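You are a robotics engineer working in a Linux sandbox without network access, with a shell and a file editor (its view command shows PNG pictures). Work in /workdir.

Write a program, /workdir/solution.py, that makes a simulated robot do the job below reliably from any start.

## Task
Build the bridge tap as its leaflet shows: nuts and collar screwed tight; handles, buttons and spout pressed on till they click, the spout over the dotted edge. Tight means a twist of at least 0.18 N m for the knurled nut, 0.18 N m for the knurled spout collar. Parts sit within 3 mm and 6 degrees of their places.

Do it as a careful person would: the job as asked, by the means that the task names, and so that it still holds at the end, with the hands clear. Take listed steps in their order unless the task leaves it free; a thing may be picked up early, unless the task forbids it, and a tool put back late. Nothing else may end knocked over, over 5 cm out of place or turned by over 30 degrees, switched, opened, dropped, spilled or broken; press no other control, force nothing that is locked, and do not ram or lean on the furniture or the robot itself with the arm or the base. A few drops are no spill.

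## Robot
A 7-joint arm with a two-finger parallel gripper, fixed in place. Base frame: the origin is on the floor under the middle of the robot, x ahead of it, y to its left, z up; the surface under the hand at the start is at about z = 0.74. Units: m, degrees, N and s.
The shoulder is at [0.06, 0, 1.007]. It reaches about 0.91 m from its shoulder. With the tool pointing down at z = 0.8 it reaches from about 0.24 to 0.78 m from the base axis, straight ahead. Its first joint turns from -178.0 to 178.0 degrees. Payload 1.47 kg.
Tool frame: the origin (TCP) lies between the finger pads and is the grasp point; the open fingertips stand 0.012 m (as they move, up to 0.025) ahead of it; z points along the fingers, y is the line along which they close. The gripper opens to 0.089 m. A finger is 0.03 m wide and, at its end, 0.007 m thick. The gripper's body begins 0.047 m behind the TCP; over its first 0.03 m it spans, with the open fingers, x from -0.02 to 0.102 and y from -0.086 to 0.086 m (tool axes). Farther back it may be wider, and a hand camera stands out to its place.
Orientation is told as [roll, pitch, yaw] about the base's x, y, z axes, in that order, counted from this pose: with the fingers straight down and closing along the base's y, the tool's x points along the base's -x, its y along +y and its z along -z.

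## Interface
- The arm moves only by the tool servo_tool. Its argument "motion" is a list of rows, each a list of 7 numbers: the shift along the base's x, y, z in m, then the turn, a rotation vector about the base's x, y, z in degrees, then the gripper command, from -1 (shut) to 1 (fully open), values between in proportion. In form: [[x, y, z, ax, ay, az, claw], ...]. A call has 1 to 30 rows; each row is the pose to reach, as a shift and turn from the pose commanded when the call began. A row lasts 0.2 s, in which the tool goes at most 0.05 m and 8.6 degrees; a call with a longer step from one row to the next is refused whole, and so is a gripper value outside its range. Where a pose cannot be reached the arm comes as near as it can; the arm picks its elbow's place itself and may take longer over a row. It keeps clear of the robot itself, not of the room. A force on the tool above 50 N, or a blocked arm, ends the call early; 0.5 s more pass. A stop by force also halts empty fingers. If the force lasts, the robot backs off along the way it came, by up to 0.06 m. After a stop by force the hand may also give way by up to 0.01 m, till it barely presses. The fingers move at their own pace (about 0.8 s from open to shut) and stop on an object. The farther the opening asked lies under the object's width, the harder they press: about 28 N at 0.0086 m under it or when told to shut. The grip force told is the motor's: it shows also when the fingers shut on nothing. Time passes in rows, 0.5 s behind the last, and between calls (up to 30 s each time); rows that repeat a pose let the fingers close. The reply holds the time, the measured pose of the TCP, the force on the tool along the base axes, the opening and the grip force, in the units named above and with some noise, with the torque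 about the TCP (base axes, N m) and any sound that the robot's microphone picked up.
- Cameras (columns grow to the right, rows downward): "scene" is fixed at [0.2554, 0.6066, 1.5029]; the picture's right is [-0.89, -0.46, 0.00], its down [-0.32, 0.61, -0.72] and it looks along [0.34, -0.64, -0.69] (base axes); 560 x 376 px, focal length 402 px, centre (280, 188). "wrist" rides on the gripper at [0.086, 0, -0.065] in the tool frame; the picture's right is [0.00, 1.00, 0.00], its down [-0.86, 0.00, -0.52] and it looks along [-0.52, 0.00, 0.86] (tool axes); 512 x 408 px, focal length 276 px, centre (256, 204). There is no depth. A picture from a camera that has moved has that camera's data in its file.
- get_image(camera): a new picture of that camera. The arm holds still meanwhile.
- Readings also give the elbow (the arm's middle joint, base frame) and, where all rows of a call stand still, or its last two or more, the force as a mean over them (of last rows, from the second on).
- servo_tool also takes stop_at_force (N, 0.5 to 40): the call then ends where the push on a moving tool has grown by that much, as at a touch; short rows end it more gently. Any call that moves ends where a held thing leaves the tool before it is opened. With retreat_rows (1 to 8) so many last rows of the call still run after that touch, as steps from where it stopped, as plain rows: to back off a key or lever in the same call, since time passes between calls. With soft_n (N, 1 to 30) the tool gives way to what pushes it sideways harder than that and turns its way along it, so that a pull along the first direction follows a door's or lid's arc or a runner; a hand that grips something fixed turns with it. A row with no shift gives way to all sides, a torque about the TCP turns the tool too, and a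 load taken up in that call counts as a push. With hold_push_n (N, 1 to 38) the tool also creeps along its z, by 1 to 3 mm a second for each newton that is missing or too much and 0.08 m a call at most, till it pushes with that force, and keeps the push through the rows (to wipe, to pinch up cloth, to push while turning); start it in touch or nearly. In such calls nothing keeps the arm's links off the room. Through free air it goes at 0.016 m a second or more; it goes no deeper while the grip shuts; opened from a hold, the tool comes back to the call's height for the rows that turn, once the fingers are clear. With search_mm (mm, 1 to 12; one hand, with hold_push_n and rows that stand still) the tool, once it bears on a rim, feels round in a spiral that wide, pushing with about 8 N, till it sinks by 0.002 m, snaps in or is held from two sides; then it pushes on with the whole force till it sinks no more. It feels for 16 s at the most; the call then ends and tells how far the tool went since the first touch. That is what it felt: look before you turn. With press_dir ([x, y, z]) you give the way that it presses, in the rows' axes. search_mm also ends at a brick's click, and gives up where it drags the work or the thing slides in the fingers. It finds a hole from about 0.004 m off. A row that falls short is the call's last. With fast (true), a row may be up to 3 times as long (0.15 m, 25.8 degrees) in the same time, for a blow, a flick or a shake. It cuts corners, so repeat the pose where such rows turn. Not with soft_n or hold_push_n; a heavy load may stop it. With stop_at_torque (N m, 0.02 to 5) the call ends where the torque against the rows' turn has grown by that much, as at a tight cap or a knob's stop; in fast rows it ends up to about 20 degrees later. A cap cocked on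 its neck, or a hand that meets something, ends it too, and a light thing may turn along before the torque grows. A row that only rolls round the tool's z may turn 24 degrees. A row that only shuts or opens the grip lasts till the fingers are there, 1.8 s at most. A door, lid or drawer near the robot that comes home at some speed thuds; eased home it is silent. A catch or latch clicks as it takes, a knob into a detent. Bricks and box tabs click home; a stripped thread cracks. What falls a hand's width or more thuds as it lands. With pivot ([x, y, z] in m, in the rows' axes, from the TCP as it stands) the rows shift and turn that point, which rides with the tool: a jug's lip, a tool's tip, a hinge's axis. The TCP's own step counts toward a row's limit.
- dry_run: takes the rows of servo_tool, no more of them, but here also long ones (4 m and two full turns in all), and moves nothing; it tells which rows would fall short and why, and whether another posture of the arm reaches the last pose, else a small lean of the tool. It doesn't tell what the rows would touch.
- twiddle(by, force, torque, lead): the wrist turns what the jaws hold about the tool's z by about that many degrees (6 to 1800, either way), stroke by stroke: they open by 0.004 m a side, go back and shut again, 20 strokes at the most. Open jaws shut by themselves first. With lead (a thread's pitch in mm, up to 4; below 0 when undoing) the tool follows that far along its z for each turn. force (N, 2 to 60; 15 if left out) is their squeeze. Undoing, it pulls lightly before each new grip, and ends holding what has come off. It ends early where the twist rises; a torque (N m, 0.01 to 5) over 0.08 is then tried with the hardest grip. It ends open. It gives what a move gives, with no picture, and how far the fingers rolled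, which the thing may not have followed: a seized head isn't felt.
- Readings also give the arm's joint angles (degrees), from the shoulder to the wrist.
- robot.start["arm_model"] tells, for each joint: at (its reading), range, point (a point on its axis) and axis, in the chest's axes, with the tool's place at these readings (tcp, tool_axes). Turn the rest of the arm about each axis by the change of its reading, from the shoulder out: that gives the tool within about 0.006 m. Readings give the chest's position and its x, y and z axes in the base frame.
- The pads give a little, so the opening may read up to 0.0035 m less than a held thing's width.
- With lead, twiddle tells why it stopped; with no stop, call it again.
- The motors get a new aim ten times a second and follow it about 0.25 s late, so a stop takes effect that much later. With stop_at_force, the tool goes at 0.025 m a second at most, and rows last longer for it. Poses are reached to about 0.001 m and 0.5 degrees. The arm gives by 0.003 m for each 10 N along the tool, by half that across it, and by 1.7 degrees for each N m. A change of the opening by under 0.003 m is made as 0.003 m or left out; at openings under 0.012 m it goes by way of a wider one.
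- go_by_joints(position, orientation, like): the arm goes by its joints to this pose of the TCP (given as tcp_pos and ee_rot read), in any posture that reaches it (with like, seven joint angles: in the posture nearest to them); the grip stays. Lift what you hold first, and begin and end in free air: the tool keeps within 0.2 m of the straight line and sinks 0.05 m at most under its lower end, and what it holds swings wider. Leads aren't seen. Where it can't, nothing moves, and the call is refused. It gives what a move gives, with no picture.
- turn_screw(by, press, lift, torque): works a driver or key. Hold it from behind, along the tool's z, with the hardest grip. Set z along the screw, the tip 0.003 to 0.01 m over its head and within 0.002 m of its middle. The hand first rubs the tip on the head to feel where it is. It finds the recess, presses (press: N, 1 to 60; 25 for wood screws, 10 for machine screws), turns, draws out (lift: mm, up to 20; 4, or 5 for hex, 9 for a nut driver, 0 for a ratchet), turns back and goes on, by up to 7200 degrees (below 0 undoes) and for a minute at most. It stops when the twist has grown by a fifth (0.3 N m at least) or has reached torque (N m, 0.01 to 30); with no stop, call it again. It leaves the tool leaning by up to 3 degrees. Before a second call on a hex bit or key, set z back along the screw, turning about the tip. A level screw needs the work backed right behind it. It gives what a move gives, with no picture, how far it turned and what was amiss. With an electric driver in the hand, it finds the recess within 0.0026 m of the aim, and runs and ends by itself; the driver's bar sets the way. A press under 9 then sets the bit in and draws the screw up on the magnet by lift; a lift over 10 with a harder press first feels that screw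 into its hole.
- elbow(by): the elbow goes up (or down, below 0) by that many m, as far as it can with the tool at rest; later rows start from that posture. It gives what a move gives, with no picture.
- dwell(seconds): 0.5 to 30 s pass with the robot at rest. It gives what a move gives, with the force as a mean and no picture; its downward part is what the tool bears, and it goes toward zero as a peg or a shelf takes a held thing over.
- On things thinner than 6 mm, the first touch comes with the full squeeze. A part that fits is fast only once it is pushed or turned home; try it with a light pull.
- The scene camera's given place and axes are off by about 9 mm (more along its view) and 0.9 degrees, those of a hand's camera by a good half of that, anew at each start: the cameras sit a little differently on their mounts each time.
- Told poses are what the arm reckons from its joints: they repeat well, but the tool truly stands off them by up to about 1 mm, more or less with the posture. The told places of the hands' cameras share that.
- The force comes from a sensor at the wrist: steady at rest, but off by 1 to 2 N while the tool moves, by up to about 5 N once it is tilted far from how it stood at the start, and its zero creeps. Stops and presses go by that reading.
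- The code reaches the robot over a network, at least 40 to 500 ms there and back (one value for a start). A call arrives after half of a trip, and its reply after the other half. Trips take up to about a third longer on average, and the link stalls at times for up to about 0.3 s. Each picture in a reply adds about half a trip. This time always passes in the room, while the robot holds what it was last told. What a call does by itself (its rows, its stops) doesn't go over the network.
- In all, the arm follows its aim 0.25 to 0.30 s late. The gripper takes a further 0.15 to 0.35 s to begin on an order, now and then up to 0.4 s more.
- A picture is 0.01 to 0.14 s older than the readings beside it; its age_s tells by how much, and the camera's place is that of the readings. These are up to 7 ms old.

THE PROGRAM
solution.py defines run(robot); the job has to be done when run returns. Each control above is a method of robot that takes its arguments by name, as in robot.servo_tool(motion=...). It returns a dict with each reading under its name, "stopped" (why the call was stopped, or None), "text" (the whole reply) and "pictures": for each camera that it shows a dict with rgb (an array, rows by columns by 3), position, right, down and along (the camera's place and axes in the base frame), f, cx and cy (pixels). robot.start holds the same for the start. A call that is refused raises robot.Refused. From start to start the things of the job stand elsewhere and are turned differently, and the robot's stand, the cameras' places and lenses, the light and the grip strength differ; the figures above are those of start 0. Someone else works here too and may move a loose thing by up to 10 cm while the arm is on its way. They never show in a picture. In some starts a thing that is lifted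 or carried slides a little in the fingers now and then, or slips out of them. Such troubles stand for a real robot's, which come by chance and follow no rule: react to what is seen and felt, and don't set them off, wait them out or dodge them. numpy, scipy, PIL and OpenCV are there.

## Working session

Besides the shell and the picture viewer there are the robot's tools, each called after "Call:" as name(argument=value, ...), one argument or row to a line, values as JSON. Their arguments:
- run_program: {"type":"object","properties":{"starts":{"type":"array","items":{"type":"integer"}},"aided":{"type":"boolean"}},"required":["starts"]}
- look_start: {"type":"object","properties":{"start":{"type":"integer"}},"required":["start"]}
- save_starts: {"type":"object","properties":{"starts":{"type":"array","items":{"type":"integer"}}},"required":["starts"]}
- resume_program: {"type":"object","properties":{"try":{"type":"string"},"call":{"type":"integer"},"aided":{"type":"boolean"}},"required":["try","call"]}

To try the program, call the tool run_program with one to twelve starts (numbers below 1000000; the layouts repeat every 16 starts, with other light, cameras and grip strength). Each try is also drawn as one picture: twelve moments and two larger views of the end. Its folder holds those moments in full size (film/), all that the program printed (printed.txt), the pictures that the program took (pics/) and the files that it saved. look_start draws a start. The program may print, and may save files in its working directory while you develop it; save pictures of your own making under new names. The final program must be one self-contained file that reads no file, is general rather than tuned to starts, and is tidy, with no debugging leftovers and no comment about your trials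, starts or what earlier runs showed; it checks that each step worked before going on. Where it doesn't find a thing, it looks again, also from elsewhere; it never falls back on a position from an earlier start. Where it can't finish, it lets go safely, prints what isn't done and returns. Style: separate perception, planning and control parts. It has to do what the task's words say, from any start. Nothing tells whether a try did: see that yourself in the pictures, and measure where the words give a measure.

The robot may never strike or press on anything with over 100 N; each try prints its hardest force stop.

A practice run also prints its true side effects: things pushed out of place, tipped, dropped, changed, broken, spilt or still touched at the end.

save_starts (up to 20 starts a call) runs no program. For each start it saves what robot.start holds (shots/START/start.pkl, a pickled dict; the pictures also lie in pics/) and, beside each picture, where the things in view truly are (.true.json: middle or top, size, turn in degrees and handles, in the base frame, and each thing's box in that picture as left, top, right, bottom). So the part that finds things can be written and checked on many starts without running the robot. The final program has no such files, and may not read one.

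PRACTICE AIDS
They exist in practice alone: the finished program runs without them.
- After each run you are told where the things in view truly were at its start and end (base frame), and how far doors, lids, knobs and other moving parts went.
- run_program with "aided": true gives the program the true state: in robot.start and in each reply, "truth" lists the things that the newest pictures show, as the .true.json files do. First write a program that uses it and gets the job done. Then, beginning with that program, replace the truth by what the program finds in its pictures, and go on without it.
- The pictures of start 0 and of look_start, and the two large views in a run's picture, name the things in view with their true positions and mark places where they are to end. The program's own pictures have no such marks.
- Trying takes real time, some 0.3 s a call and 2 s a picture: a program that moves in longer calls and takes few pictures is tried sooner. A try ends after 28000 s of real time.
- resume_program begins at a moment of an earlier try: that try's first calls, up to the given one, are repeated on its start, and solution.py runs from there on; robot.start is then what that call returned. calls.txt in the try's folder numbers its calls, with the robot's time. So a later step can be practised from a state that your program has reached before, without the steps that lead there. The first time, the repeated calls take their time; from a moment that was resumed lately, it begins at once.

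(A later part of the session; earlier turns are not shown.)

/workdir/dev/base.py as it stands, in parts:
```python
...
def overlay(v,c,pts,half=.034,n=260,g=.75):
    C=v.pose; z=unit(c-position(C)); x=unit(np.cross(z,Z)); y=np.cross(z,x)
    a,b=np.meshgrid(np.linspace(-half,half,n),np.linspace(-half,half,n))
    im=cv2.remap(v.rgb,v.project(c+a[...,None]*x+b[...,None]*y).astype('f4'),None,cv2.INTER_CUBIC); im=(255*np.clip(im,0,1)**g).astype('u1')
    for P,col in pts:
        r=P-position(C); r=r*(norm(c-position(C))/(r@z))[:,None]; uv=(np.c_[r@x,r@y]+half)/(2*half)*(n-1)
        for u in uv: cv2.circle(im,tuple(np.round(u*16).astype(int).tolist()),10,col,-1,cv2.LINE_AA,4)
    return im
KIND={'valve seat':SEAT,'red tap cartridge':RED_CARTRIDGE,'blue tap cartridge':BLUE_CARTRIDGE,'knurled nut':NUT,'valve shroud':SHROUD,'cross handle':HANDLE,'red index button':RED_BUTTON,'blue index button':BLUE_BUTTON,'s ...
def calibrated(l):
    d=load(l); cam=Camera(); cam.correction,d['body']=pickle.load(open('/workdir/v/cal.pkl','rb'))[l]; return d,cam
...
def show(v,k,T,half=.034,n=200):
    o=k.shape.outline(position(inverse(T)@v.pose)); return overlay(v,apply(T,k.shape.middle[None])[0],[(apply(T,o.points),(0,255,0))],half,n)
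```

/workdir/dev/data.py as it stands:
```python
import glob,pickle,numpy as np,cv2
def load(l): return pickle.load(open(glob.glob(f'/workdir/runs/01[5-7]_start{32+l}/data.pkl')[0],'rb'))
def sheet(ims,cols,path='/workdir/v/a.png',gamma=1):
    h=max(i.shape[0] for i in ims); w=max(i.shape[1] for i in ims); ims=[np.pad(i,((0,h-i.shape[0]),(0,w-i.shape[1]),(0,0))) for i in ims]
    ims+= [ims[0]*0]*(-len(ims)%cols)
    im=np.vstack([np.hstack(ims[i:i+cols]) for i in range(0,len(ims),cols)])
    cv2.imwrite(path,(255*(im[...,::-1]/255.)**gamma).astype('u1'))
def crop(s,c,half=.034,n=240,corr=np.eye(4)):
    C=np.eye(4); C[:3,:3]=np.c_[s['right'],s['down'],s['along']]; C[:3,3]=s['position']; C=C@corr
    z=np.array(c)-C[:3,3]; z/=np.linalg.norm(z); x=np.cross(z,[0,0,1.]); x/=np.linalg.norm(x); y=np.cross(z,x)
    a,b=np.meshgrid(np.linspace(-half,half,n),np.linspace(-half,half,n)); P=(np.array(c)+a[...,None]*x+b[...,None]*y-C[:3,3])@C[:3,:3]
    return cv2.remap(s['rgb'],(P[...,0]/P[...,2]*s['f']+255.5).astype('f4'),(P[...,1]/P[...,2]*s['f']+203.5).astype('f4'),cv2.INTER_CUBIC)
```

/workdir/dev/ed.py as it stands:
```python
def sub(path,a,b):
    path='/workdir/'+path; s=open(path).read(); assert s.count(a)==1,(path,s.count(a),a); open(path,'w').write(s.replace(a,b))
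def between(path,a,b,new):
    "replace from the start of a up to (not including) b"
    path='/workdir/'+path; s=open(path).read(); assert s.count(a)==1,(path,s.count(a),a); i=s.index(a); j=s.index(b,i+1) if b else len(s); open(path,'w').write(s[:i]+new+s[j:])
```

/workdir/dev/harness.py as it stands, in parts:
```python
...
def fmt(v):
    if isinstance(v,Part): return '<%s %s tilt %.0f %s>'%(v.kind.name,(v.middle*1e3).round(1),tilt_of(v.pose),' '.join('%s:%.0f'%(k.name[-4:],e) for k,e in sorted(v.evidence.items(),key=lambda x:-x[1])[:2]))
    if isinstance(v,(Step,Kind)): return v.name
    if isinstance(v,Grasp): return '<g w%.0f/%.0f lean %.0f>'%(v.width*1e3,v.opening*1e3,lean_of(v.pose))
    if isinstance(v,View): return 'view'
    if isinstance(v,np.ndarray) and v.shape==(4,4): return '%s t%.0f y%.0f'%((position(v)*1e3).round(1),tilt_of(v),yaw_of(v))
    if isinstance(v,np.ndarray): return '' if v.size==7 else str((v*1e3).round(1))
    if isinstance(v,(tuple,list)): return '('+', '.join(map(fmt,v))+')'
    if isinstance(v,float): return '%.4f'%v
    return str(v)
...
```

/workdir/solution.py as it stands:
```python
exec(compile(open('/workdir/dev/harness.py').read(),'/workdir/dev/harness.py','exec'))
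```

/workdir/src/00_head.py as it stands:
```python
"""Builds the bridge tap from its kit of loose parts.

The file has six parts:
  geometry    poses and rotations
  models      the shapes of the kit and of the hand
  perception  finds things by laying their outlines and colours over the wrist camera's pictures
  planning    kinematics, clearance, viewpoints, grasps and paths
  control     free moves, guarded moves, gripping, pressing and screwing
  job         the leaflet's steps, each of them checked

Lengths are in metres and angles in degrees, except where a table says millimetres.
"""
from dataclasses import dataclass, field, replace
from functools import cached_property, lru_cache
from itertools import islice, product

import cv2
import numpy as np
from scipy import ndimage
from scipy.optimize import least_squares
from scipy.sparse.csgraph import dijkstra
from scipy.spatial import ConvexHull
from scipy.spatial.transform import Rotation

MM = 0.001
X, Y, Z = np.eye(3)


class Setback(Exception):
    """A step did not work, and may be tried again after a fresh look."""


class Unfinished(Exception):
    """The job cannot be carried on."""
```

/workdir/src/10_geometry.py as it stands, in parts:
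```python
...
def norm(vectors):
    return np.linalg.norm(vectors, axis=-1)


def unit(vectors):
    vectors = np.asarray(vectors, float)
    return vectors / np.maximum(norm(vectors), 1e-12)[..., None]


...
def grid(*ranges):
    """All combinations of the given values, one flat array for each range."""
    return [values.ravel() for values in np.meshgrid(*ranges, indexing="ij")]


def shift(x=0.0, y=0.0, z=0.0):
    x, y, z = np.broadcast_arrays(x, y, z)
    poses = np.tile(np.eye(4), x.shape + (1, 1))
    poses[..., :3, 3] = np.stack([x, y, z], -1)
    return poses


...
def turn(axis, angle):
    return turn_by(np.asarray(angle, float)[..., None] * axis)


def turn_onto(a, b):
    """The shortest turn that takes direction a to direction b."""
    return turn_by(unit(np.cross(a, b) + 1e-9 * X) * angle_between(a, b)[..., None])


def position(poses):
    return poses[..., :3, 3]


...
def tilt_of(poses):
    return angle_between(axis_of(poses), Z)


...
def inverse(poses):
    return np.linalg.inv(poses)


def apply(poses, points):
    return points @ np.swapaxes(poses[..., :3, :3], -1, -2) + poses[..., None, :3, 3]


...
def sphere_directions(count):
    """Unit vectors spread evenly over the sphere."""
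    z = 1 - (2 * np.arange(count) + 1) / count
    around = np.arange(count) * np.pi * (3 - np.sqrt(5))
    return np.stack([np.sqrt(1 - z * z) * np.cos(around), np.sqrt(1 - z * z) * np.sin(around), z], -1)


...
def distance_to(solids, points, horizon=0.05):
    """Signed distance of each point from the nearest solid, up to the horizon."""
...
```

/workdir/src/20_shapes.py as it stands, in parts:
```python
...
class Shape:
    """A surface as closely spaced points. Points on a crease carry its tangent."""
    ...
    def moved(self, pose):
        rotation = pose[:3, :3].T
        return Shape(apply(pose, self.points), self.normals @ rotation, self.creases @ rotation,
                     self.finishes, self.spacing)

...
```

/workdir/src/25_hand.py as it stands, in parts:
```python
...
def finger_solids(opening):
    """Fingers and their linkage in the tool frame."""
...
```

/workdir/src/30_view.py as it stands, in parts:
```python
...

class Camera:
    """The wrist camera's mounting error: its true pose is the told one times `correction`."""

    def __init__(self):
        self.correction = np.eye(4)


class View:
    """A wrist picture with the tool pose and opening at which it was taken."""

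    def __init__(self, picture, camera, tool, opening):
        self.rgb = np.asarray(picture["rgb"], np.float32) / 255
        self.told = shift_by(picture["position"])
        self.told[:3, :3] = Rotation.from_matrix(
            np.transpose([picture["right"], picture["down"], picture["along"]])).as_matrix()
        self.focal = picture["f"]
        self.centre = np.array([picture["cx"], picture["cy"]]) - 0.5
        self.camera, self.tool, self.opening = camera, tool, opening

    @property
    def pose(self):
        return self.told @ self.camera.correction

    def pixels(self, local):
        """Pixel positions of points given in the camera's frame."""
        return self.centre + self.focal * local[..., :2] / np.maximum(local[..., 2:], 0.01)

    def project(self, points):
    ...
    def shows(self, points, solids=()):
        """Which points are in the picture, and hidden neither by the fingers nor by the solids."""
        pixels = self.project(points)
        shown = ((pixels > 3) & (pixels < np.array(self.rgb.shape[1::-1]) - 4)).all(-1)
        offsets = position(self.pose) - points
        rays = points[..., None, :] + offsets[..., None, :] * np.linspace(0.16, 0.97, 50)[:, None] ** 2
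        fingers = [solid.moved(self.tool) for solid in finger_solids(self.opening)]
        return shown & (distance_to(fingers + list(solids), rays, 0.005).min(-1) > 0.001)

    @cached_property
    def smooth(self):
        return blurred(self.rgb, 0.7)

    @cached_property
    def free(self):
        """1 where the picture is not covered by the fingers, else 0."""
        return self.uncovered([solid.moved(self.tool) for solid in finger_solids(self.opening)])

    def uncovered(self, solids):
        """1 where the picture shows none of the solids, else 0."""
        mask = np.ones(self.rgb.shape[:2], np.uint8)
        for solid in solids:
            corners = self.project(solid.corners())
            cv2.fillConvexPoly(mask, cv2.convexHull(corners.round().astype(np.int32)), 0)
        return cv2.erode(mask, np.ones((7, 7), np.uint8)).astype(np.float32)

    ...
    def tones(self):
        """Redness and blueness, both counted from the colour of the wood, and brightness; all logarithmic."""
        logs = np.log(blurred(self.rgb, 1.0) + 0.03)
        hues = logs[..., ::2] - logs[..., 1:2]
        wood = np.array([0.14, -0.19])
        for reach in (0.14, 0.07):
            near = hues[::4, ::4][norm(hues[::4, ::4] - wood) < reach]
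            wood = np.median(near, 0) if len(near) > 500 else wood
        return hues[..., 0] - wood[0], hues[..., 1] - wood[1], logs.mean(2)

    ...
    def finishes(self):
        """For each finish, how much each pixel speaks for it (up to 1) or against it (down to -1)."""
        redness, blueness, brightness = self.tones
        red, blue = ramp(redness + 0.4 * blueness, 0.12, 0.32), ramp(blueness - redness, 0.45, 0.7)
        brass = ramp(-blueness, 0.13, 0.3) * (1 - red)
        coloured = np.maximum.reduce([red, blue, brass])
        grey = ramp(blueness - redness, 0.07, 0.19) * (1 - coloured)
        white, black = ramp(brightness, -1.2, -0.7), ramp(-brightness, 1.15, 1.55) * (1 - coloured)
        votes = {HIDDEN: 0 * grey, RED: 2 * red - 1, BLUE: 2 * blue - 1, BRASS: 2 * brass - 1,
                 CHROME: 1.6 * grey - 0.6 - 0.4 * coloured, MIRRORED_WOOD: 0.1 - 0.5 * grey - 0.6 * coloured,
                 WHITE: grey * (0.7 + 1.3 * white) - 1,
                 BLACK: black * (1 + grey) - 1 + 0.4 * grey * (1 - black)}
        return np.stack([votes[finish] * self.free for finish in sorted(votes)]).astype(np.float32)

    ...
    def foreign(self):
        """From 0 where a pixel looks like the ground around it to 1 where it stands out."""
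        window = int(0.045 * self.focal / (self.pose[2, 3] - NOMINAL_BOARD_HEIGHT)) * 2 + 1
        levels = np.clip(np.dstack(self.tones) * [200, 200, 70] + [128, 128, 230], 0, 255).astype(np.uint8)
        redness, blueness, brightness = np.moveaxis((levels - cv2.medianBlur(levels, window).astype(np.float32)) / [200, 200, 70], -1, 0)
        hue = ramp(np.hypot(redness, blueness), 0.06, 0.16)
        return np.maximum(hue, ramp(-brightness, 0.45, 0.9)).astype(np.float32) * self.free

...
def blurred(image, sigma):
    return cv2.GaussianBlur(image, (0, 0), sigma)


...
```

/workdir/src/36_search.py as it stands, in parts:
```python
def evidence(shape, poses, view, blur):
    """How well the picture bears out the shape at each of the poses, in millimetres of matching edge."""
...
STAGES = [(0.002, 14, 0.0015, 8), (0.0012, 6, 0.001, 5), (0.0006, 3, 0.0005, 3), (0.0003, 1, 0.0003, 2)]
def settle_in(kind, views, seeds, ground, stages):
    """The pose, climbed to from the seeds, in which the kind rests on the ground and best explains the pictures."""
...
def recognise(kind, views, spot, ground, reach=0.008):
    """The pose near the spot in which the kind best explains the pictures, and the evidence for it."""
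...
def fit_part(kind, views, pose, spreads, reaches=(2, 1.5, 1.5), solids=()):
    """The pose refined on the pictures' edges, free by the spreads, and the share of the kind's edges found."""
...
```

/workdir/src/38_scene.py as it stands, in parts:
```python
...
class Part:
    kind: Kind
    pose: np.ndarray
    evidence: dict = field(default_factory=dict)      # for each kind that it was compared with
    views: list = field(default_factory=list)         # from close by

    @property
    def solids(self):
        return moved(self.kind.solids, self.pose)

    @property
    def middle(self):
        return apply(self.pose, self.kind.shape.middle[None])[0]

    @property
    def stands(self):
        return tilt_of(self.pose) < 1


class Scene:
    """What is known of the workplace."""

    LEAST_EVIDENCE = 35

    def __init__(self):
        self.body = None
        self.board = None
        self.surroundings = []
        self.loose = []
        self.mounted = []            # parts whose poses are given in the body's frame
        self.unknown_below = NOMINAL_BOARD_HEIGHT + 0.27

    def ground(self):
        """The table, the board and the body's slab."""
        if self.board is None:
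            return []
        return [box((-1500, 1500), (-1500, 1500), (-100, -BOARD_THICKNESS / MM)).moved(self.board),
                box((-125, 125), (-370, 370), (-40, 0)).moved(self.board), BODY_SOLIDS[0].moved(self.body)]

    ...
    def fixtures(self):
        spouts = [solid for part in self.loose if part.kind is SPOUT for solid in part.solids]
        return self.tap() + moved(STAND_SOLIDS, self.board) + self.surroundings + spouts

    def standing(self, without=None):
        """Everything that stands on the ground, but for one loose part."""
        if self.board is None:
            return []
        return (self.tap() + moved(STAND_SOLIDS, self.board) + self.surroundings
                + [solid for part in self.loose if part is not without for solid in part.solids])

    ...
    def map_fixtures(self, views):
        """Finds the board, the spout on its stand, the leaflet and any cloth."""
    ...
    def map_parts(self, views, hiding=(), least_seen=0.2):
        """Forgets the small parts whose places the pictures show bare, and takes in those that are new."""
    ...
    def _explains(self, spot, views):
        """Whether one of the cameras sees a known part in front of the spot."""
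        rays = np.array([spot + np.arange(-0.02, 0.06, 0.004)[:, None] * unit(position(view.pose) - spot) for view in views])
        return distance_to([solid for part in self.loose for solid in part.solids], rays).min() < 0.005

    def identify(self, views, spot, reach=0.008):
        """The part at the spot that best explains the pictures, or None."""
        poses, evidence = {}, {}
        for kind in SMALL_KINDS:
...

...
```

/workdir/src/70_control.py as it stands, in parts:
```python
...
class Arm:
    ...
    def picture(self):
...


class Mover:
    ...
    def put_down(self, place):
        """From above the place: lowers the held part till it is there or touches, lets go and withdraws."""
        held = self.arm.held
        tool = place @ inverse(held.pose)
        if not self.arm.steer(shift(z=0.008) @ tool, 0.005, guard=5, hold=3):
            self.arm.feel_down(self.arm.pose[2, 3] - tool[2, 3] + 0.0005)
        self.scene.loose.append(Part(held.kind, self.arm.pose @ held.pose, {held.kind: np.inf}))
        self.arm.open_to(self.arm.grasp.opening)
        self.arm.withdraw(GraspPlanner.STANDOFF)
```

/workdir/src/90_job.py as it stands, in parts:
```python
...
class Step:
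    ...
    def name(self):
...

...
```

```bash
cd /workdir/dev; tail -22 runs/021_start79/log.txt | cut -c1-200; echo; tail -16 runs/021_start64/log.txt | cut -c1-200; echo; sed -n 25,64p runs/021_start67/log.txt | cut -c1-150 | head -14; grep -B8 -m1 -n "mounted: valve seat (blue" runs/021_start67/log.txt | cut -c1-150
```

```text
#1111 1937s press_on_top(spout bush (middle)) -> 0.0008 
    verify  TRUE  d[ 0.  -0.1  0.9] tilt 0 yaw -152.0
mounted: spout bush (middle)
#1128 1959s inspect(<valve seat [650.  408.1 759.8] tilt 10 seat:41 ndle:33>) -> <valve shroud [638.5 403.5 777. ] tilt 50 roud:35 llar:23> 
#1141 1980s inspect(<valve shroud [ 509.4 -481.2  761.5] tilt 109 roud:75 llar:44>) ->   cpu5
#1151 1998s inspect(<valve shroud [ 448.2 -260.6  763.5] tilt 38 roud:73 llar:53>) ->  
#1164 2014s inspect(<spout bush [ 621.6 -331.3  750. ] tilt 30 bush:36 llar:35>) ->  
#1177 2033s inspect(<valve shroud [ 774.6 -503.4  761.1] tilt 90 roud:58 llar:52>) ->  
#1188 2052s inspect(<valve shroud [ 902.8 -223.1  753.1] tilt 163 roud:61 llar:57>) ->  
#1219 2090s sweep(1) ->  
#1231 2108s inspect(<valve shroud [ 961.3 -159.7  754.2] tilt 163 roud:35 llar:23>) ->  
#1242 2124s inspect(<valve shroud [818.   53.4 762.6] tilt 70 roud:67 llar:39>) -> <valve shroud [823.2  59.7 764. ] tilt 82 roud:70 seat:40> 
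#1253 2140s inspect(<valve shroud [818.1 -60.3 763.3] tilt 59 roud:59 seat:38>) -> <valve shroud [827.7 -56.5 764.6] tilt 46 roud:76 llar:51> 
#1266 2162s inspect(<valve shroud [ 952.1 -258.4  752.8] tilt 164 roud:96 idge:72>) ->  
#1280 2181s inspect(<spout collar [ 766.2 -218.   769. ] tilt 55 llar:44  nut:25>) ->  
#1294 2206s inspect(<valve shroud [ 870.1 -102.5  763.5] tilt 64 roud:89 seat:55>) -> <valve shroud [869.5 -90.9 763.2] tilt 69 roud:75 llar:33>  cpu21
#1308 2225s inspect(<valve shroud [982.6 353.3 755.4] tilt 155 roud:70 llar:58>) ->  
#1321 2245s inspect(<valve shroud [818.9 220.5 763.3] tilt 52 roud:52 llar:34>) -> <valve shroud [829.3 211.7 764. ] tilt 84 roud:63 llar:42> 
#1352 2291s sweep(1.6000) ->  
#1365 2310s inspect(<spout collar [978.6 508.5 756.6] tilt 21 llar:71 roud:47>) ->  
#1376 2328s inspect(<valve shroud [831.7 285.1 764.5] tilt 49 roud:73 llar:48>) -> <valve shroud [831.9 290.6 765. ] tilt 48 roud:77 llar:53> 
stopped, as no spout collar is to be found; not done: spout collar (middle), spout (middle)

    confirm <red cartridge [470.9 318.5 766.8] tilt 0 idge:157 idge:58> TRUE red tap cartridge d[0.1 0.5 0.2] tilt 0 yaw -138.0
#239 433s grip(red cartridge, <g w8/22 lean 0>) ->  tcp [471.3 318.1 796.6] w8.0 F[-0. -0.  0.]
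    locate_held [-0.  0. -1.  0.  0.  0.] ref [-0.1 -2.6]  TRUE  d[-0.8  0.5 -0.3] tilt 0 yaw -173.0
    locate_body [-0.4 -0.1  0.   0.   0.  -0. ]
#244 440s hover_over(red cartridge (red side)) -> [639.9  39.5 899.9] t180 y-15 
#250 454s feel_down(0.0256, 0.0015) -> True tcp [640.8  39.9 917.7] w8.0 F[ 1. -0. -0.]
#263 479s press(30, 0.8969) ->  tcp [640.1  39.5 898.8] w8.0 F[ 0. -0.  1.]
#270 494s feel_down(0.0270) -> True tcp [640.4  39.2 921.7] w0.0 F[-0. -0.  1.]
#278 510s press(40, 0.9189) ->  tcp [640.4  39.4 921.8] w0.0 F[-0.  0.  2.]
#279 512s press_on_top(red cartridge (red side)) -> -0.0001 
    verify  TRUE  d[-0.9  0.5  0.1] tilt 0 yaw -174.0
mounted: red cartridge (red side)
#295 537s inspect(<blue cartridge [593.8 343.7 763.1] tilt 148 idge:80 tton:73>) -> <blue button [588.5 339.3 751.9] tilt 30 tton:47 idge:22> 
#329 589s sweep(1) ->  
#362 641s sweep(1.6000) ->  
stopped, as no blue cartridge is to be found; not done: blue cartridge (blue side), knurled nut (red side), knurled nut (blue side), valve shroud (red side), valve shroud (blue side), cross handle (re

#167 275s hover_over(valve seat (blue side)) -> [ 640.3 -139.8  862.8] t180 y-90 
#175 291s feel_down(0.0083, 0.0015) -> True tcp [ 640.5 -140.1  891.7] w23.3 F[-0. -0.  0.]
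    verify  TRUE  d[-0.3 -0.2 24.1] tilt 23 yaw 128.0
mounted: valve seat (blue side)
#197 324s inspect(<red cartridge [735.1 -84.1 779.6] tilt 2 idge:118 tton:45>) -> <red cartridge [735.  -84.  778.7] tilt 0 idge:145 idge:62> 
#197 324s upright(<red cartridge [735.  -84.  778.7] tilt 0 idge:145 idge:62>, 0.0320, ) -> <g w8/22 lean 0> 
    confirm <red cartridge [735.1 -84.1 778.7] tilt 0 idge:145 idge:62> TRUE red tap cartridge d[-0.1  0.1  0.3] tilt 0 yaw 119.0
#210 348s grip(red cartridge, <g w8/22 lean 0>) ->  tcp [735.5 -83.3 808.8] w7.9 F[ 0. -0.  0.]
    locate_held [ 0.9  0.  -1.2  0.   1.4 -0. ] ref [ 0.2 -2.1]  TRUE  d[-1.  -0.9 -0.8] tilt 0 yaw 136.0
    locate_body [ 0.2 -0.6 -0.   0.   0.   0.1]
#215 357s hover_over(red cartridge (red side)) -> [640.9  39.8 899.5] t179 y30 
#223 374s feel_down(0.0258, 0.0015) -> True tcp [641.4  40.5 918.3] w7.9 F[1. 0. 0.]
#228 383s feel_down(0.0260, 0.0015) -> True tcp [641.7  40.4 918. ] w7.9 F[ 0. -0.  0.]
#233 392s feel_down(0.0260, 0.0015) -> True tcp [641.2  40.8 918.3] w7.9 F[1. 0. 0.]
20-#149 245s upright(<valve seat [460.3 338.3 744.8] tilt 0 seat:109 llar:18>, 0.0045, ) -> <g w24/38 lean 0> 
21-    confirm <valve seat [460.3 338.3 744.8] tilt 0 seat:109 llar:18> TRUE valve seat d[-0.3 -0.3  0.2] tilt 0 yaw -179.0
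22-#160 266s grip(valve seat, <g w24/38 lean 0>) ->  tcp [460.4 338.4 769.5] w23.3 F[ 0. -0. -0.]
23-    locate_held [-0.  -0.  -0.5  0.   0.   0. ] ref [0.2 1. ]  TRUE  d[-0.1  0.8 -0.7] tilt 0 yaw 129.0
24-    locate_body [0.  0.4 0.  0.  0.  0. ]
25-#167 275s hover_over(valve seat (blue side)) -> [ 640.3 -139.8  862.8] t180 y-90 
26-#175 291s feel_down(0.0083, 0.0015) -> True tcp [ 640.5 -140.1  891.7] w23.3 F[-0. -0.  0.]
27-    verify  TRUE  d[-0.3 -0.2 24.1] tilt 23 yaw 128.0
28:mounted: valve seat (blue side)
```

```bash
cd /workdir/dev; python3 - <<'E'
import pickle
d=pickle.load(open('runs/021_start79/data.pkl','rb'))
print(len(d['shots']))
from collections import Counter
print(Counter(s['tag'] for s in d['shots']))
print(d['shots'][5]['truth'][:3])
print({k:type(v) for k,v in d['shots'][5].items()})
E
ls runs/021_start68 runs/021_start71; free -m
```

```text
230
Counter({'find/inspect': 111, 'verify': 26, 'find/sweep': 20, 'survey': 14, 'pick/confirm': 13, 'pick/note_grip': 13, 'hover_over': 13, 'restand/pick/confirm': 8, 'restand/pick/note_grip': 8, 'restand/inspect/_inspect_spout': 3, 'survey/_find_body': 1})
[{'name': 'valve seat', 'centre': [0.67, 0.236, 0.757], 'size': [0.024, 0.024, 0.01], 'yaw': 114.0, 'tilt': 0, 'foot_top_z': [0.752, 0.762]}, {'name': 'red tap cartridge', 'centre': [0.789, -0.194, 0.767], 'size': [0.024, 0.024, 0.054], 'yaw': -142.0, 'tilt': 0, 'foot_top_z': [0.74, 0.794]}, {'name': 'valve shroud', 'centre': [0.506, 0.055, 0.763], 'size': [0.044, 0.044, 0.027], 'yaw': 23.0, 'tilt': 31, 'foot_top_z': [0.737, 0.789]}]
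{'position': <class 'numpy.ndarray'>, 'right': <class 'numpy.ndarray'>, 'down': <class 'numpy.ndarray'>, 'along': <class 'numpy.ndarray'>, 'f': <class 'float'>, 'cx': <class 'float'>, 'cy': <class 'float'>, 'age_s': <class 'float'>, 'rgb': <class 'numpy.ndarray'>, 'tag': <class 'str'>, 'tool': <class 'numpy.ndarray'>, 'opening': <class 'float'>, 'truth': <class 'list'>, 'step': <class 'int'>, 'corr': <class 'numpy.ndarray'>, 'body': <class 'numpy.ndarray'>, 'call': <class 'int'>, 'held': <class 'NoneType'>, 'joints': <class 'numpy.ndarray'>}
runs/021_start68:
calls.txt
film
film.png
log.txt
pics
printed.txt
solution.py

runs/021_start71:
calls.txt
film
film.png
log.txt
pics
printed.txt
solution.py
               total        used        free      shared  buff/cache   available
Mem:            3984         392        3553          13         265        3592
Swap:              0           0           0
```

```bash
cd /workdir/dev; cat > t_x.py <<'E'
from base import *
def V(s):
    cam=Camera(); cam.correction=s['corr']; return View(s,cam,s['tool'],s['opening'])
ims=[]
d=pickle.load(open('runs/021_start79/data.pkl','rb'))
S=[s for s in d['shots'] if s['call']<=1128 and s['tag']=='find/inspect'][-3:]
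print([t for t in S[0]['truth'] if 'collar' in t['name']])
ims+=[s['rgb'] for s in S]
d=pickle.load(open('runs/021_start64/data.pkl','rb'))
S=[s for s in d['shots'] if s['call']<=295 and s['tag']=='find/inspect'][-3:]
print([t for t in S[0]['truth'] if 'blue tap' in t['name']])
ims+=[s['rgb'] for s in S]
sheet(ims,3)
E
OMP_NUM_THREADS=1 python3 t_x.py
```

```text
[{'name': 'knurled spout collar', 'centre': [0.63, 0.389, 0.762], 'size': [0.036, 0.036, 0.021], 'yaw': -151.0, 'tilt': 0, 'foot_top_z': [0.752, 0.773]}]
[{'name': 'blue tap cartridge', 'centre': [0.589, 0.36, 0.752], 'size': [0.024, 0.024, 0.054], 'yaw': 178.0, 'tilt': 90, 'foot_top_z': [0.735, 0.768]}]
```

View /workdir/v/a.png

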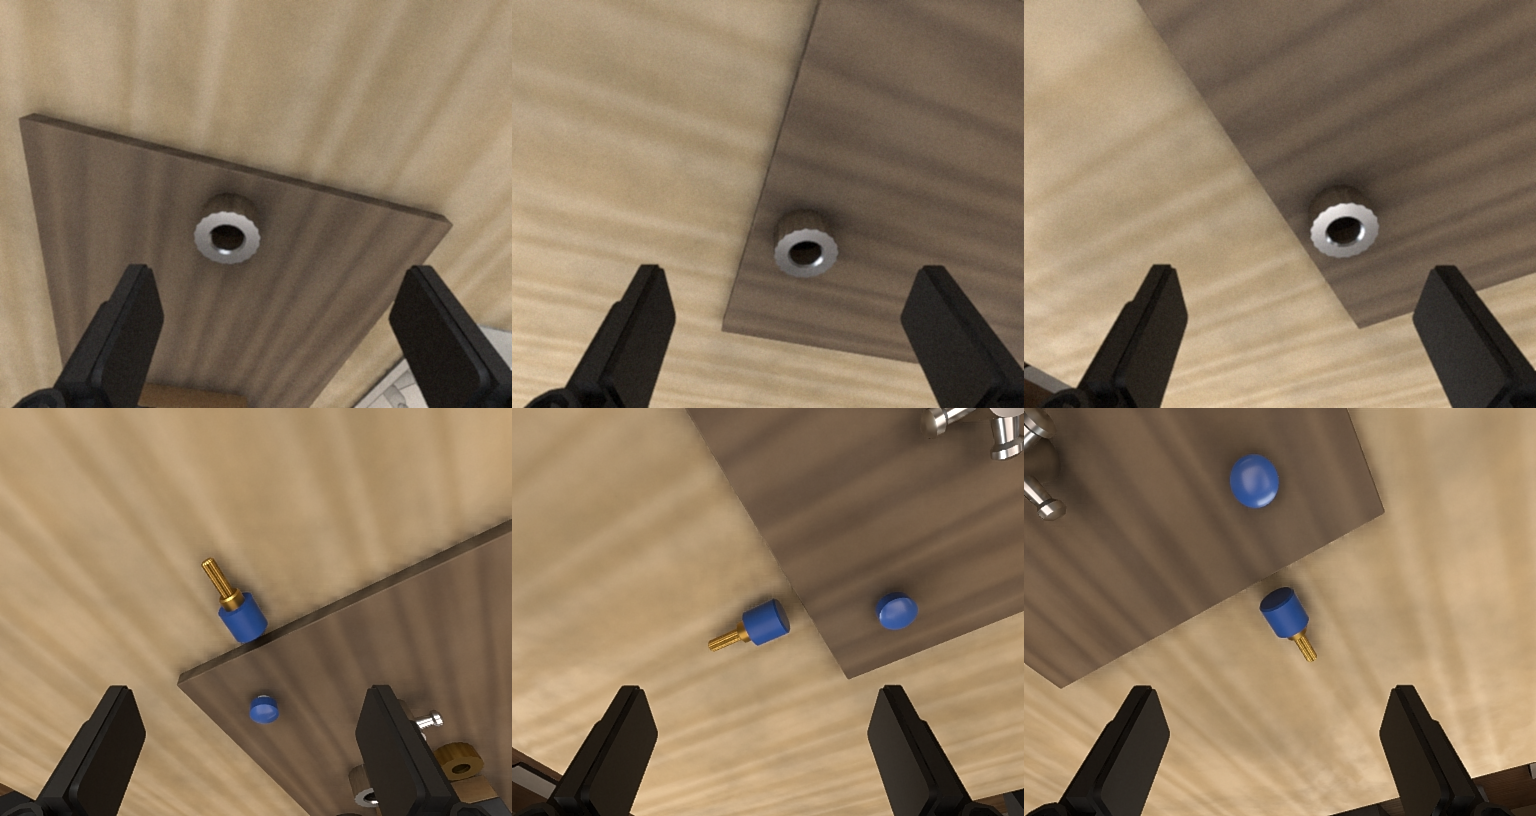

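```bash
cd /workdir/dev; python3 - <<'E'
from ed import *
sub('src/30_view.py','''    def __init__(self, picture, camera, tool, opening):
        self.rgb = np.asarray(picture["rgb"], np.float32) / 255
''','''    def __init__(self, picture, camera, tool, opening):
        self.rgb = np.asarray(picture["rgb"], np.uint8)
''')
sub('src/30_view.py','''        self.camera, self.tool, self.opening = camera, tool, opening

''','''        self.camera, self.tool, self.opening = camera, tool, opening
        self.blanked = moved(finger_solids(opening), tool)

    def without(self, solids):
        """The same picture with the solids blanked out, as the fingers are."""
        view = copy(self)
        view.blanked = self.blanked + solids
        return view

''')
s=open('/workdir/src/30_view.py').read()
s=s.replace('    @cached_property\n','    @recent_property\n')
s=s.replace('''class Camera:''','''def recent_property(method):
    """A property that is kept for the last few objects only, since it takes much memory."""
    return property(lru_cache(maxsize=10)(method))


class Camera:''')
s=s.replace('''        return blurred(self.rgb, 0.7)''','''        return blurred(self.rgb.astype(np.float32) / 255, 0.7)''')
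s=s.replace('''np.log(blurred(self.rgb, 1.0) + 0.03)''','''np.log(blurred(self.smooth, 0.7) + 0.03)''')
s=s.replace('''        """1 where the picture is not covered by the fingers, else 0."""
        return self.uncovered([solid.moved(self.tool) for solid in finger_solids(self.opening)])''','''        """1 where the picture is not blanked out, else 0."""
        return self.uncovered(self.blanked)''')
s=s.replace('''        fingers = [solid.moved(self.tool) for solid in finger_solids(self.opening)]
''','''        fingers = moved(finger_solids(self.opening), self.tool)
''')
s=s.replace("for finish in sorted(votes)]).astype(np.float32)","for finish in sorted(votes)]).astype(np.float16)")
open('/workdir/src/30_view.py','w').write(s)
sub('src/00_head.py','from dataclasses','from copy import copy\nfrom dataclasses')
sub('dev/base.py',"im=cv2.remap(v.rgb,","im=cv2.remap(v.rgb.astype('f4')/255,")
E
cat > replay.py <<'E'
from base import *
import re
KN={k.name:k for k in SMALL_KINDS+[SPOUT]}
def replay(path):
    d=pickle.load(open(path+'/data.pkl','rb')); cam=Camera(); cam.correction=d['shots'][-1]['corr']
    for s in d['shots']: s['v']=View(s,cam,s['tool'],s['opening'])
    sv=[s for s in d['shots'] if s['tag'].startswith('survey')]; d['over']=[s['v'] for s in sv[:-7]]
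    sc=Scene(); sc.body=d['shots'][len(sv)]['body']; sc.map_fixtures(d['over']); sc.unknown_below=0
    return d,sc
def triples(d,tag='find/inspect',n=3):
    out=[];cur=[]
    for s in d['shots']:
        if s['tag']==tag:
            cur.append(s)
            if len(cur)==n: out.append(cur); cur=[]
        else: cur=[]
    return out
def aim_of(S):
    "the point that the cameras were aimed at (bearing unknown): centre column planes + height"
    A=[s['v'].told[:3,0] for s in S]+[Z*.3]; b=[s['v'].told[:3,0]@position(s['v'].told) for s in S]+[.3*.76]
    return np.linalg.lstsq(np.array(A),np.array(b),rcond=None)[0]
def trues(S):
    out=[]
    for s in S[::-1]:
        for t in s['truth']:
            if t['name'] in KIND and all(norm(np.subtract(t['centre'],u['centre']))>.004 for u in out): out.append(t)
    return out
E
cat > t_x.py <<'E'
from replay import *
for st in map(int,sys.argv[1:]):
    d,sc=replay(f'runs/021_start{st}'); L=open(f'runs/021_start{st}/log.txt').read()
    ins={int(m[1]):np.array(m[2].split(),float)*MM for m in re.finditer(r'#(\d+) \d+s inspect\(<[^\[]*\[(.*?)\]',L)}
    for S in triples(d):
        c=ins.get(S[-1]['call'])
        if c is None: continue
        W=[s['v'] for s in S]; p=sc.identify(W,c)
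        if not p: continue
        t=min(trues(S),key=lambda t:norm(t['centre']-p.middle),default=None); real=t and KIND[t['name']] is p.kind and norm(t['centre']-p.middle)<.005
        sh=fit_part(p.kind,W,p.pose,[.001]*3+[4]*3)[1]; tb=p.kind.shape.outlines
        i=[(unit(apply(inverse(p.pose),position(v.pose)[None])[0]-p.kind.shape.middle)@Shape.DIRECTIONS.T).argmax() for v in W]
        print(st,'REAL' if real else 'ghost',p.kind.name.replace(' ','_'),'%.0f %.0f %.2f %.2f'%(tilt_of(p.pose),p.evidence[p.kind],p.evidence[p.kind]/(tb.length[i].mean()/MM),sh))
E
export OMP_NUM_THREADS=1; (python3 t_x.py 79 65 69 64 72 > /tmp/a.txt & python3 t_x.py 67 73 75 76 77 > /tmp/b.txt; wait); cat /tmp/a.txt /tmp/b.txt | python3 -c "
import sys,collections
D=collections.defaultdict(list)
for l in sys.stdin:
    w=l.split(); D[w[2],w[1]].append([float(x) for x in w[4:]])
import numpy as np
np.set_printoptions(precision=2,suppress=True)
for k in sorted(D): a=np.array(D[k]); print(k,len(a),'min',a.min(0),'med',np.median(a,0),'max',a.max(0))
"
```

```text
('blue_button', 'REAL') 16 min [60.    0.75  0.29] med [80.    0.97  0.68] max [99.    1.15  0.8 ]
('blue_cartridge', 'REAL') 11 min [67.    0.44  0.25] med [133.     0.73   0.54] max [146.     0.8    0.61]
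('blue_cartridge', 'ghost') 1 min [62.    0.5   0.14] med [62.    0.5   0.14] max [62.    0.5   0.14]
('cross_handle', 'REAL') 18 min [94.    0.31  0.4 ] med [109.5    0.36   0.47] max [118.     0.4    0.56]
('knurled_nut', 'REAL') 22 min [180.     1.09   0.59] med [212.     1.17   0.7 ] max [226.     1.22   0.82]
('red_button', 'REAL') 11 min [63.    0.77  0.54] med [90.    1.11  0.69] max [96.    1.2   0.76]
('red_cartridge', 'REAL') 19 min [135.     0.73   0.41] med [151.     0.81   0.5 ] max [169.     1.01   0.6 ]
('spout_bush', 'REAL') 12 min [77.    0.6   0.56] med [110.5    0.78   0.67] max [118.     0.83   0.8 ]
('spout_collar', 'REAL') 19 min [88.    0.44  0.47] med [169.     0.75   0.58] max [201.     0.88   0.75]
('valve_seat', 'REAL') 26 min [88.    0.76  0.61] med [113.     0.96   0.8 ] max [125.     1.07   0.84]
('valve_shroud', 'REAL') 27 min [109.     0.82   0.37] med [147.     1.03   0.51] max [164.     1.13   0.68]
('valve_shroud', 'ghost') 9 min [41.    0.3   0.02] med [70.    0.52  0.1 ] max [93.   0.7  0.2]
```

```bash
cd /workdir/dev; python3 - <<'E'
from ed import *
between('src/36_search.py','def recognise(kind','def part_matches','''def recognise(kind, views, spot, ground):
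    """The pose near the spot in which the kind best explains the pictures, and the evidence for it.

    Close to the spot it is tried in all attitudes; farther off only standing, inverted and lying.
    """
    plain = np.concatenate([[Z, -Z], turn(Z, np.arange(0, 360, 24))[:, :3, 0]])
    spins = turn(Z, np.arange(0, kind.period, 22.5) if kind.period else [0])
    seeds = []
    for axes, reach in ((sphere_directions(70), 0.008), (plain[:2], 0.028), (plain[2:], 0.02)):
        axes = axes[axes[:, 2] > -0.01] if kind.reversible else axes
        attitudes = (turn_onto(Z, axes)[:, None] @ spins).reshape(-1, 4, 4)
        x, y = grid(*[np.arange(-reach, reach + MM, 0.004)] * 2)
        places = shift(x + spot[0], y + spot[1], spot[2])[np.hypot(x, y) < reach + MM]
        seeds.append((places[:, None] @ attitudes).reshape(-1, 4, 4))
    return settle_in(kind, views, np.concatenate(seeds), ground, STAGES)


''')
between('src/38_scene.py','        for spot in cells[peaks]','    def _explains','''        for spot in cells[peaks][np.argsort(-foreign[peaks])]:
            showing = sorted((view for view in views if view.shows(spot[None], fixtures)[0]),
                             key=lambda view: norm(position(view.pose) - spot))
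            while showing and not self._explains(spot, showing) and (part := self.identify(showing[:3], spot)):
                self.loose.append(part)

''')
between('src/38_scene.py','    def identify','    def refine','''    def identify(self, views, spot):
        """The part near the spot that best explains what the known parts leave unexplained; or None."""
        known = [solid for part in self.loose if norm(part.middle - spot) < 0.1 and part.kind is not SPOUT for solid in part.solids]
        views = [view.without(known) for view in views]
        for _ in range(2):
            poses, evidence = {}, {}
            for kind in SMALL_KINDS:
                poses[kind], evidence[kind] = recognise(kind, views, spot, self.ground())
            kind = max(evidence, key=evidence.get)
            if evidence[kind] < self.LEAST_EVIDENCE:
                return None
            part = Part(kind, poses[kind], evidence)
            part.share = fit_part(kind, views, part.pose, [0.001] * 3 + [4] * 3, solids=self.standing())[1]
            part.depth = distance_to(self.standing(), apply(part.pose, kind.skin)).min()
            if part.share > 0.3 or norm((part.middle - spot)[:2]) < 0.004:
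                break
            spot = part.middle
        return part if distance_to(known, part.middle) > 0.003 else None

''')
E
cat > t_map2.py <<'E'
from replay import *
for st in sys.argv[1:]:
    d,sc=replay(glob.glob(f'runs/02?_start{st}')[0]); t0=time.time(); sc.map_parts(d['over']); T=trues([s for s in d['shots'] if s['tag'].startswith('survey')])
    hit=set()
    for p in sc.loose[1:]:
        i=min(range(len(T)),key=lambda i:norm(T[i]['centre']-p.middle)); t=T[i]; e=norm(t['centre']-p.middle)
        lab='REAL' if KIND[t['name']] is p.kind and e<.008 else 'near' if e<.02 else 'ghost'
        if lab!='ghost': hit.add(i)
        print(st,lab,p.kind.name.replace(' ','_'),'%.0f %.0f %.2f %.0f'%(tilt_of(p.pose),p.evidence[p.kind],p.share,p.depth*1e3),(apply(inverse(sc.board),p.middle[None])[0]*1e3).round(),t['name'] if lab=='near' else '',t['tilt'] if lab=='near' else '')
    print(st,'MISSED',[(t['name'],t['tilt']) for i,t in enumerate(T) if i not in hit],len(T),'%.0fs'%(time.time()-t0))
E
export OMP_NUM_THREADS=1; (python3 t_map2.py 79 65 69 64 72 > /tmp/a.txt & python3 t_map2.py 67 73 75 76 77 > /tmp/b.txt; wait); cat > stat.py <<'E'
import sys,collections
D=collections.defaultdict(list)
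for l in sys.stdin:
    w=l.split()
    if w[1]=='REAL': D[w[2]].append([float(x) for x in w[4:7]])
    else: print(l.strip())
import numpy as np
np.set_printoptions(precision=2,suppress=True)
for k in sorted(D): a=np.array(D[k]); print(k,len(a),'min',a.min(0),'med',np.median(a,0))
E
mv stat.py st.py; cat /tmp/a.txt /tmp/b.txt | python3 st.py
```

```text
79 ghost valve_shroud 71 90 0.02 4 [ 313. -180.   12.]
79 MISSED [] 14 36s
65 ghost valve_shroud 58 97 0.03 22 [ 292. -264.   12.]
65 ghost blue_cartridge 143 59 0.16 -6 [ 318. -316.   13.]
65 ghost blue_cartridge 157 63 0.32 -36 [ 285. -355.   14.]
65 MISSED [] 14 34s
69 MISSED [] 14 27s
64 MISSED [] 14 26s
72 ghost blue_cartridge 152 68 0.24 -23 [ 291. -343.   14.]
72 MISSED [] 14 32s
67 MISSED [] 14 32s
73 MISSED [] 14 27s
75 ghost valve_shroud 65 94 0.01 24 [ 304. -265.   10.]
75 ghost blue_cartridge 139 65 0.15 -8 [ 323. -318.   11.]
75 MISSED [] 14 32s
76 ghost valve_shroud 130 84 0.19 48 [ 179. -409.    8.]
76 MISSED [] 14 29s
77 ghost knurled_nut 75 62 0.45 -7 [  85. -234.   20.]
77 MISSED [] 14 31s
blue_button 10 min [60.   0.6 25. ] med [81.    0.75 42.  ]
blue_cartridge 10 min [89.    0.56 34.  ] med [104.     0.68  50.  ]
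cross_handle 20 min [84.   0.4 17. ] med [101.     0.57  38.  ]
knurled_nut 20 min [139.     0.59  18.  ] med [212.5    0.79  50.  ]
red_button 10 min [43.    0.55 16.  ] med [87.5   0.68 50.  ]
red_cartridge 10 min [109.     0.51  -5.  ] med [120.5    0.61  30.5 ]
spout_bush 10 min [56.    0.48  8.  ] med [69.5   0.59 39.  ]
spout_collar 10 min [100.     0.53  20.  ] med [218.     0.73  35.5 ]
valve_seat 20 min [75.    0.59 15.  ] med [124.5    0.78  31.  ]
valve_shroud 20 min [104.     0.31  14.  ] med [146.     0.52  36.  ]
```

```bash
cd /workdir/dev; python3 - <<'E'
from ed import *
between('src/38_scene.py','    def identify','    def refine','''    def identify(self, views, spot):
        """The part near the spot that best explains what the known parts leave unexplained; or None."""
        known = [solid for part in self.loose if part.kind is not SPOUT and norm(part.middle - spot) < 0.1
                 for solid in part.solids]
        views, standing = [view.without(known) for view in views], self.standing()
        for _ in range(2):
            fits = {kind: recognise(kind, views, spot, self.ground()) for kind in SMALL_KINDS}
            kind = max(fits, key=lambda kind: fits[kind][1])
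            part = Part(kind, *fits[kind])
            if part.evidence < self.LEAST_EVIDENCE:
                return None
            is_clear = distance_to(standing, part.middle) > 0.003 and distance_to(standing, apply(part.pose, kind.skin)).min() > -0.012
            if is_clear and fit_part(kind, views, part.pose, [0.001] * 3 + [4] * 3, solids=standing)[1] > self.LEAST_SHARE:
                return part
            spot = part.middle
        return None

''')
sub('src/38_scene.py','''    evidence: dict = field(default_factory=dict)      # for each kind that it was compared with
''','''    evidence: float = 0.0
''')
sub('src/38_scene.py','''    LEAST_EVIDENCE = 35
''','''    LEAST_EVIDENCE = 35
    LEAST_SHARE = 0.27       # of a part's edges that must be found in place
''')
sub('src/70_control.py','{held.kind: np.inf}','np.inf')
sub('dev/harness.py',"""' '.join('%s:%.0f'%(k.name[-4:],e) for k,e in sorted(v.evidence.items(),key=lambda x:-x[1])[:2]))""","""'e%.0f'%v.evidence)""")
E
cat > t_map2.py <<'E'
from replay import *
for l in map(int,sys.argv[1:]):
    d,cam=calibrated(l); V=views(d,cam,'high'); sc=Scene(); sc.body=d['body']; sc.map_fixtures(V); sc.unknown_below=0
    t0=time.time(); sc.map_parts(V); T=d['parts']; st=l
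    hit=set()
    for p in sc.loose[1:]:
        i=min(range(len(T)),key=lambda i:norm(T[i]['centre']-p.middle)); t=T[i]; e=norm(t['centre']-p.middle)
        lab='REAL' if KIND[t['name']] is p.kind and e<.008 else 'near' if e<.02 else 'ghost'
        if lab!='ghost': hit.add(i)
        print(st,lab,p.kind.name.replace(' ','_'),'%.0f %.0f 0 0'%(tilt_of(p.pose),p.evidence),(apply(inverse(sc.board),p.middle[None])[0]*1e3).round(),t['name'] if lab=='near' else '',t['tilt'] if lab=='near' else '')
    print(st,'MISSED',[(t['name'],t['tilt']) for i,t in enumerate(T) if i not in hit],len(T),'%.0fs'%(time.time()-t0))
E
export OMP_NUM_THREADS=1; (python3 t_map2.py 0 1 2 3 4 5 6 7 > /tmp/a.txt & python3 t_map2.py 8 9 10 11 12 13 14 15 > /tmp/b.txt; wait); cat /tmp/a.txt /tmp/b.txt | python3 st.py
```

```text
0 MISSED [] 14 36s
1 MISSED [] 14 29s
2 MISSED [] 14 30s
3 MISSED [] 14 28s
4 MISSED [('cross handle', 56)] 14 31s
5 MISSED [] 14 27s
6 ghost valve_shroud 13 99 0 0 [ 298. -261.    5.]
6 MISSED [] 14 30s
7 MISSED [] 14 27s
8 MISSED [] 14 33s
9 near spout_collar 15 148 0 0 [ 108. -100.   13.] valve shroud 0
9 MISSED [('spout bush', 180), ('red index button', 50)] 14 29s
10 MISSED [] 14 26s
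11 MISSED [] 14 28s
12 MISSED [] 14 28s
13 MISSED [] 14 28s
14 ghost valve_shroud 33 88 0 0 [ 275. -297.    4.]
14 MISSED [] 14 31s
15 near spout_collar 9 147 0 0 [101. -43.  12.] valve shroud 0
15 MISSED [] 14 26s
blue_button 16 min [55.  0.  0.] med [77.  0.  0.]
blue_cartridge 16 min [58.  0.  0.] med [99.5  0.   0. ]
cross_handle 31 min [52.  0.  0.] med [88.  0.  0.]
knurled_nut 32 min [118.   0.   0.] med [202.   0.   0.]
red_button 15 min [75.  0.  0.] med [87.  0.  0.]
red_cartridge 16 min [108.   0.   0.] med [123.   0.   0.]
spout_bush 15 min [59.  0.  0.] med [74.  0.  0.]
spout_collar 16 min [94.  0.  0.] med [201.5   0.    0. ]
valve_seat 32 min [93.  0.  0.] med [118.5   0.    0. ]
valve_shroud 30 min [95.  0.  0.] med [147.5   0.    0. ]
```

```bash
cd /workdir/dev; cat > t_x.py <<'E'
from replay import *
ims=[]
for l,name,tilt in((4,'cross handle',56),(9,'spout bush',180),(9,'red index button',50)):
    d,cam=calibrated(l); V=views(d,cam,'high'); sc=Scene(); sc.body=d['body']; sc.map_fixtures(V); sc.unknown_below=0
    i,t=[(i,t) for i,t in enumerate(d['parts']) if t['name']==name and t['tilt']==tilt][0]; c=np.array(t['centre']); k=KIND[name]
    print(t,apply(inverse(sc.board),c[None]))
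    W=sorted([v for v in V if v.shows(c[None],sc.fixtures())[0]],key=lambda v:norm(position(v.pose)-c))[:3]
    for WW in (W,views(d,cam,f'close {i} ')[:3]):
        fits={kk:recognise(kk,WW,c,sc.ground()) for kk in SMALL_KINDS}; print(len(WW),{kk.name:round(float(f[1])) for kk,f in fits.items()})
        P=fits[k][0]; print(tilt_of(P),fit_part(k,WW,P,[.001]*3+[4]*3,solids=sc.standing())[1],distance_to(sc.standing(),apply(P,k.skin)).min())
        ims+=[show(v,k,P,.045,250) for v in (WW*3)[:3]]
sheet(ims,6)
E
OMP_NUM_THREADS=1 python3 t_x.py
```

```text
{'name': 'cross handle', 'centre': [0.782, -0.291, 0.757], 'size': [0.054, 0.054, 0.028], 'yaw': 53.0, 'tilt': 56, 'foot_top_z': [0.717, 0.796], 'box': [358, 204, 372, 219]} [[ 0.142 -0.14   0.006]]
3 {'valve seat': 18, 'red cartridge': -48, 'blue cartridge': -48, 'knurled nut': -31, 'valve shroud': 67, 'cross handle': 30, 'red button': -9, 'blue button': -9, 'spout bush': 3, 'spout collar': 35}
104.51727308849584 0.29092696 0.03314836963527846
3 {'valve seat': 17, 'red cartridge': -64, 'blue cartridge': -68, 'knurled nut': -41, 'valve shroud': 65, 'cross handle': 82, 'red button': -14, 'blue button': -14, 'spout bush': 4, 'spout collar': 36}
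53.1395624227788 0.4583776 0.032408270646712374
{'name': 'spout bush', 'centre': [0.797, 0.121, 0.746], 'size': [0.022, 0.022, 0.012], 'yaw': -130.0, 'tilt': 180, 'foot_top_z': [0.74, 0.752], 'box': [123, 249, 135, 260]} [[ 0.157  0.121 -0.006]]
3 {'valve seat': 52, 'red cartridge': -37, 'blue cartridge': -37, 'knurled nut': -3, 'valve shroud': 61, 'cross handle': 16, 'red button': 15, 'blue button': 15, 'spout bush': 59, 'spout collar': 55}
6.822652988239247 0.5661232 0.008095115673626384
3 {'valve seat': 45, 'red cartridge': -60, 'blue cartridge': -60, 'knurled nut': -22, 'valve shroud': 49, 'cross handle': 16, 'red button': 12, 'blue button': 12, 'spout bush': 94, 'spout collar': 26}
3.5091503937876865 0.6494222 0.008235812661973952
{'name': 'red index button', 'centre': [0.437, -0.332, 0.749], 'size': [0.021, 0.021, 0.016], 'yaw': 19.0, 'tilt': 50, 'foot_top_z': [0.735, 0.764], 'box': [353, 169, 361, 177]} [[-0.203 -0.332 -0.003]]
2 {'valve seat': 3, 'red cartridge': -18, 'blue cartridge': -41, 'knurled nut': -27, 'valve shroud': 3, 'cross handle': -14, 'red button': 36, 'blue button': 1, 'spout bush': 7, 'spout collar': 9}
59.447683187414164 0.63050157 0.05
3 {'valve seat': -14, 'red cartridge': -23, 'blue cartridge': -67, 'knurled nut': -45, 'valve shroud': -19, 'cross handle': -35, 'red button': 67, 'blue button': 9, 'spout bush': -7, 'spout collar': -15}
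51.748082162646284 0.5511299 0.05
```

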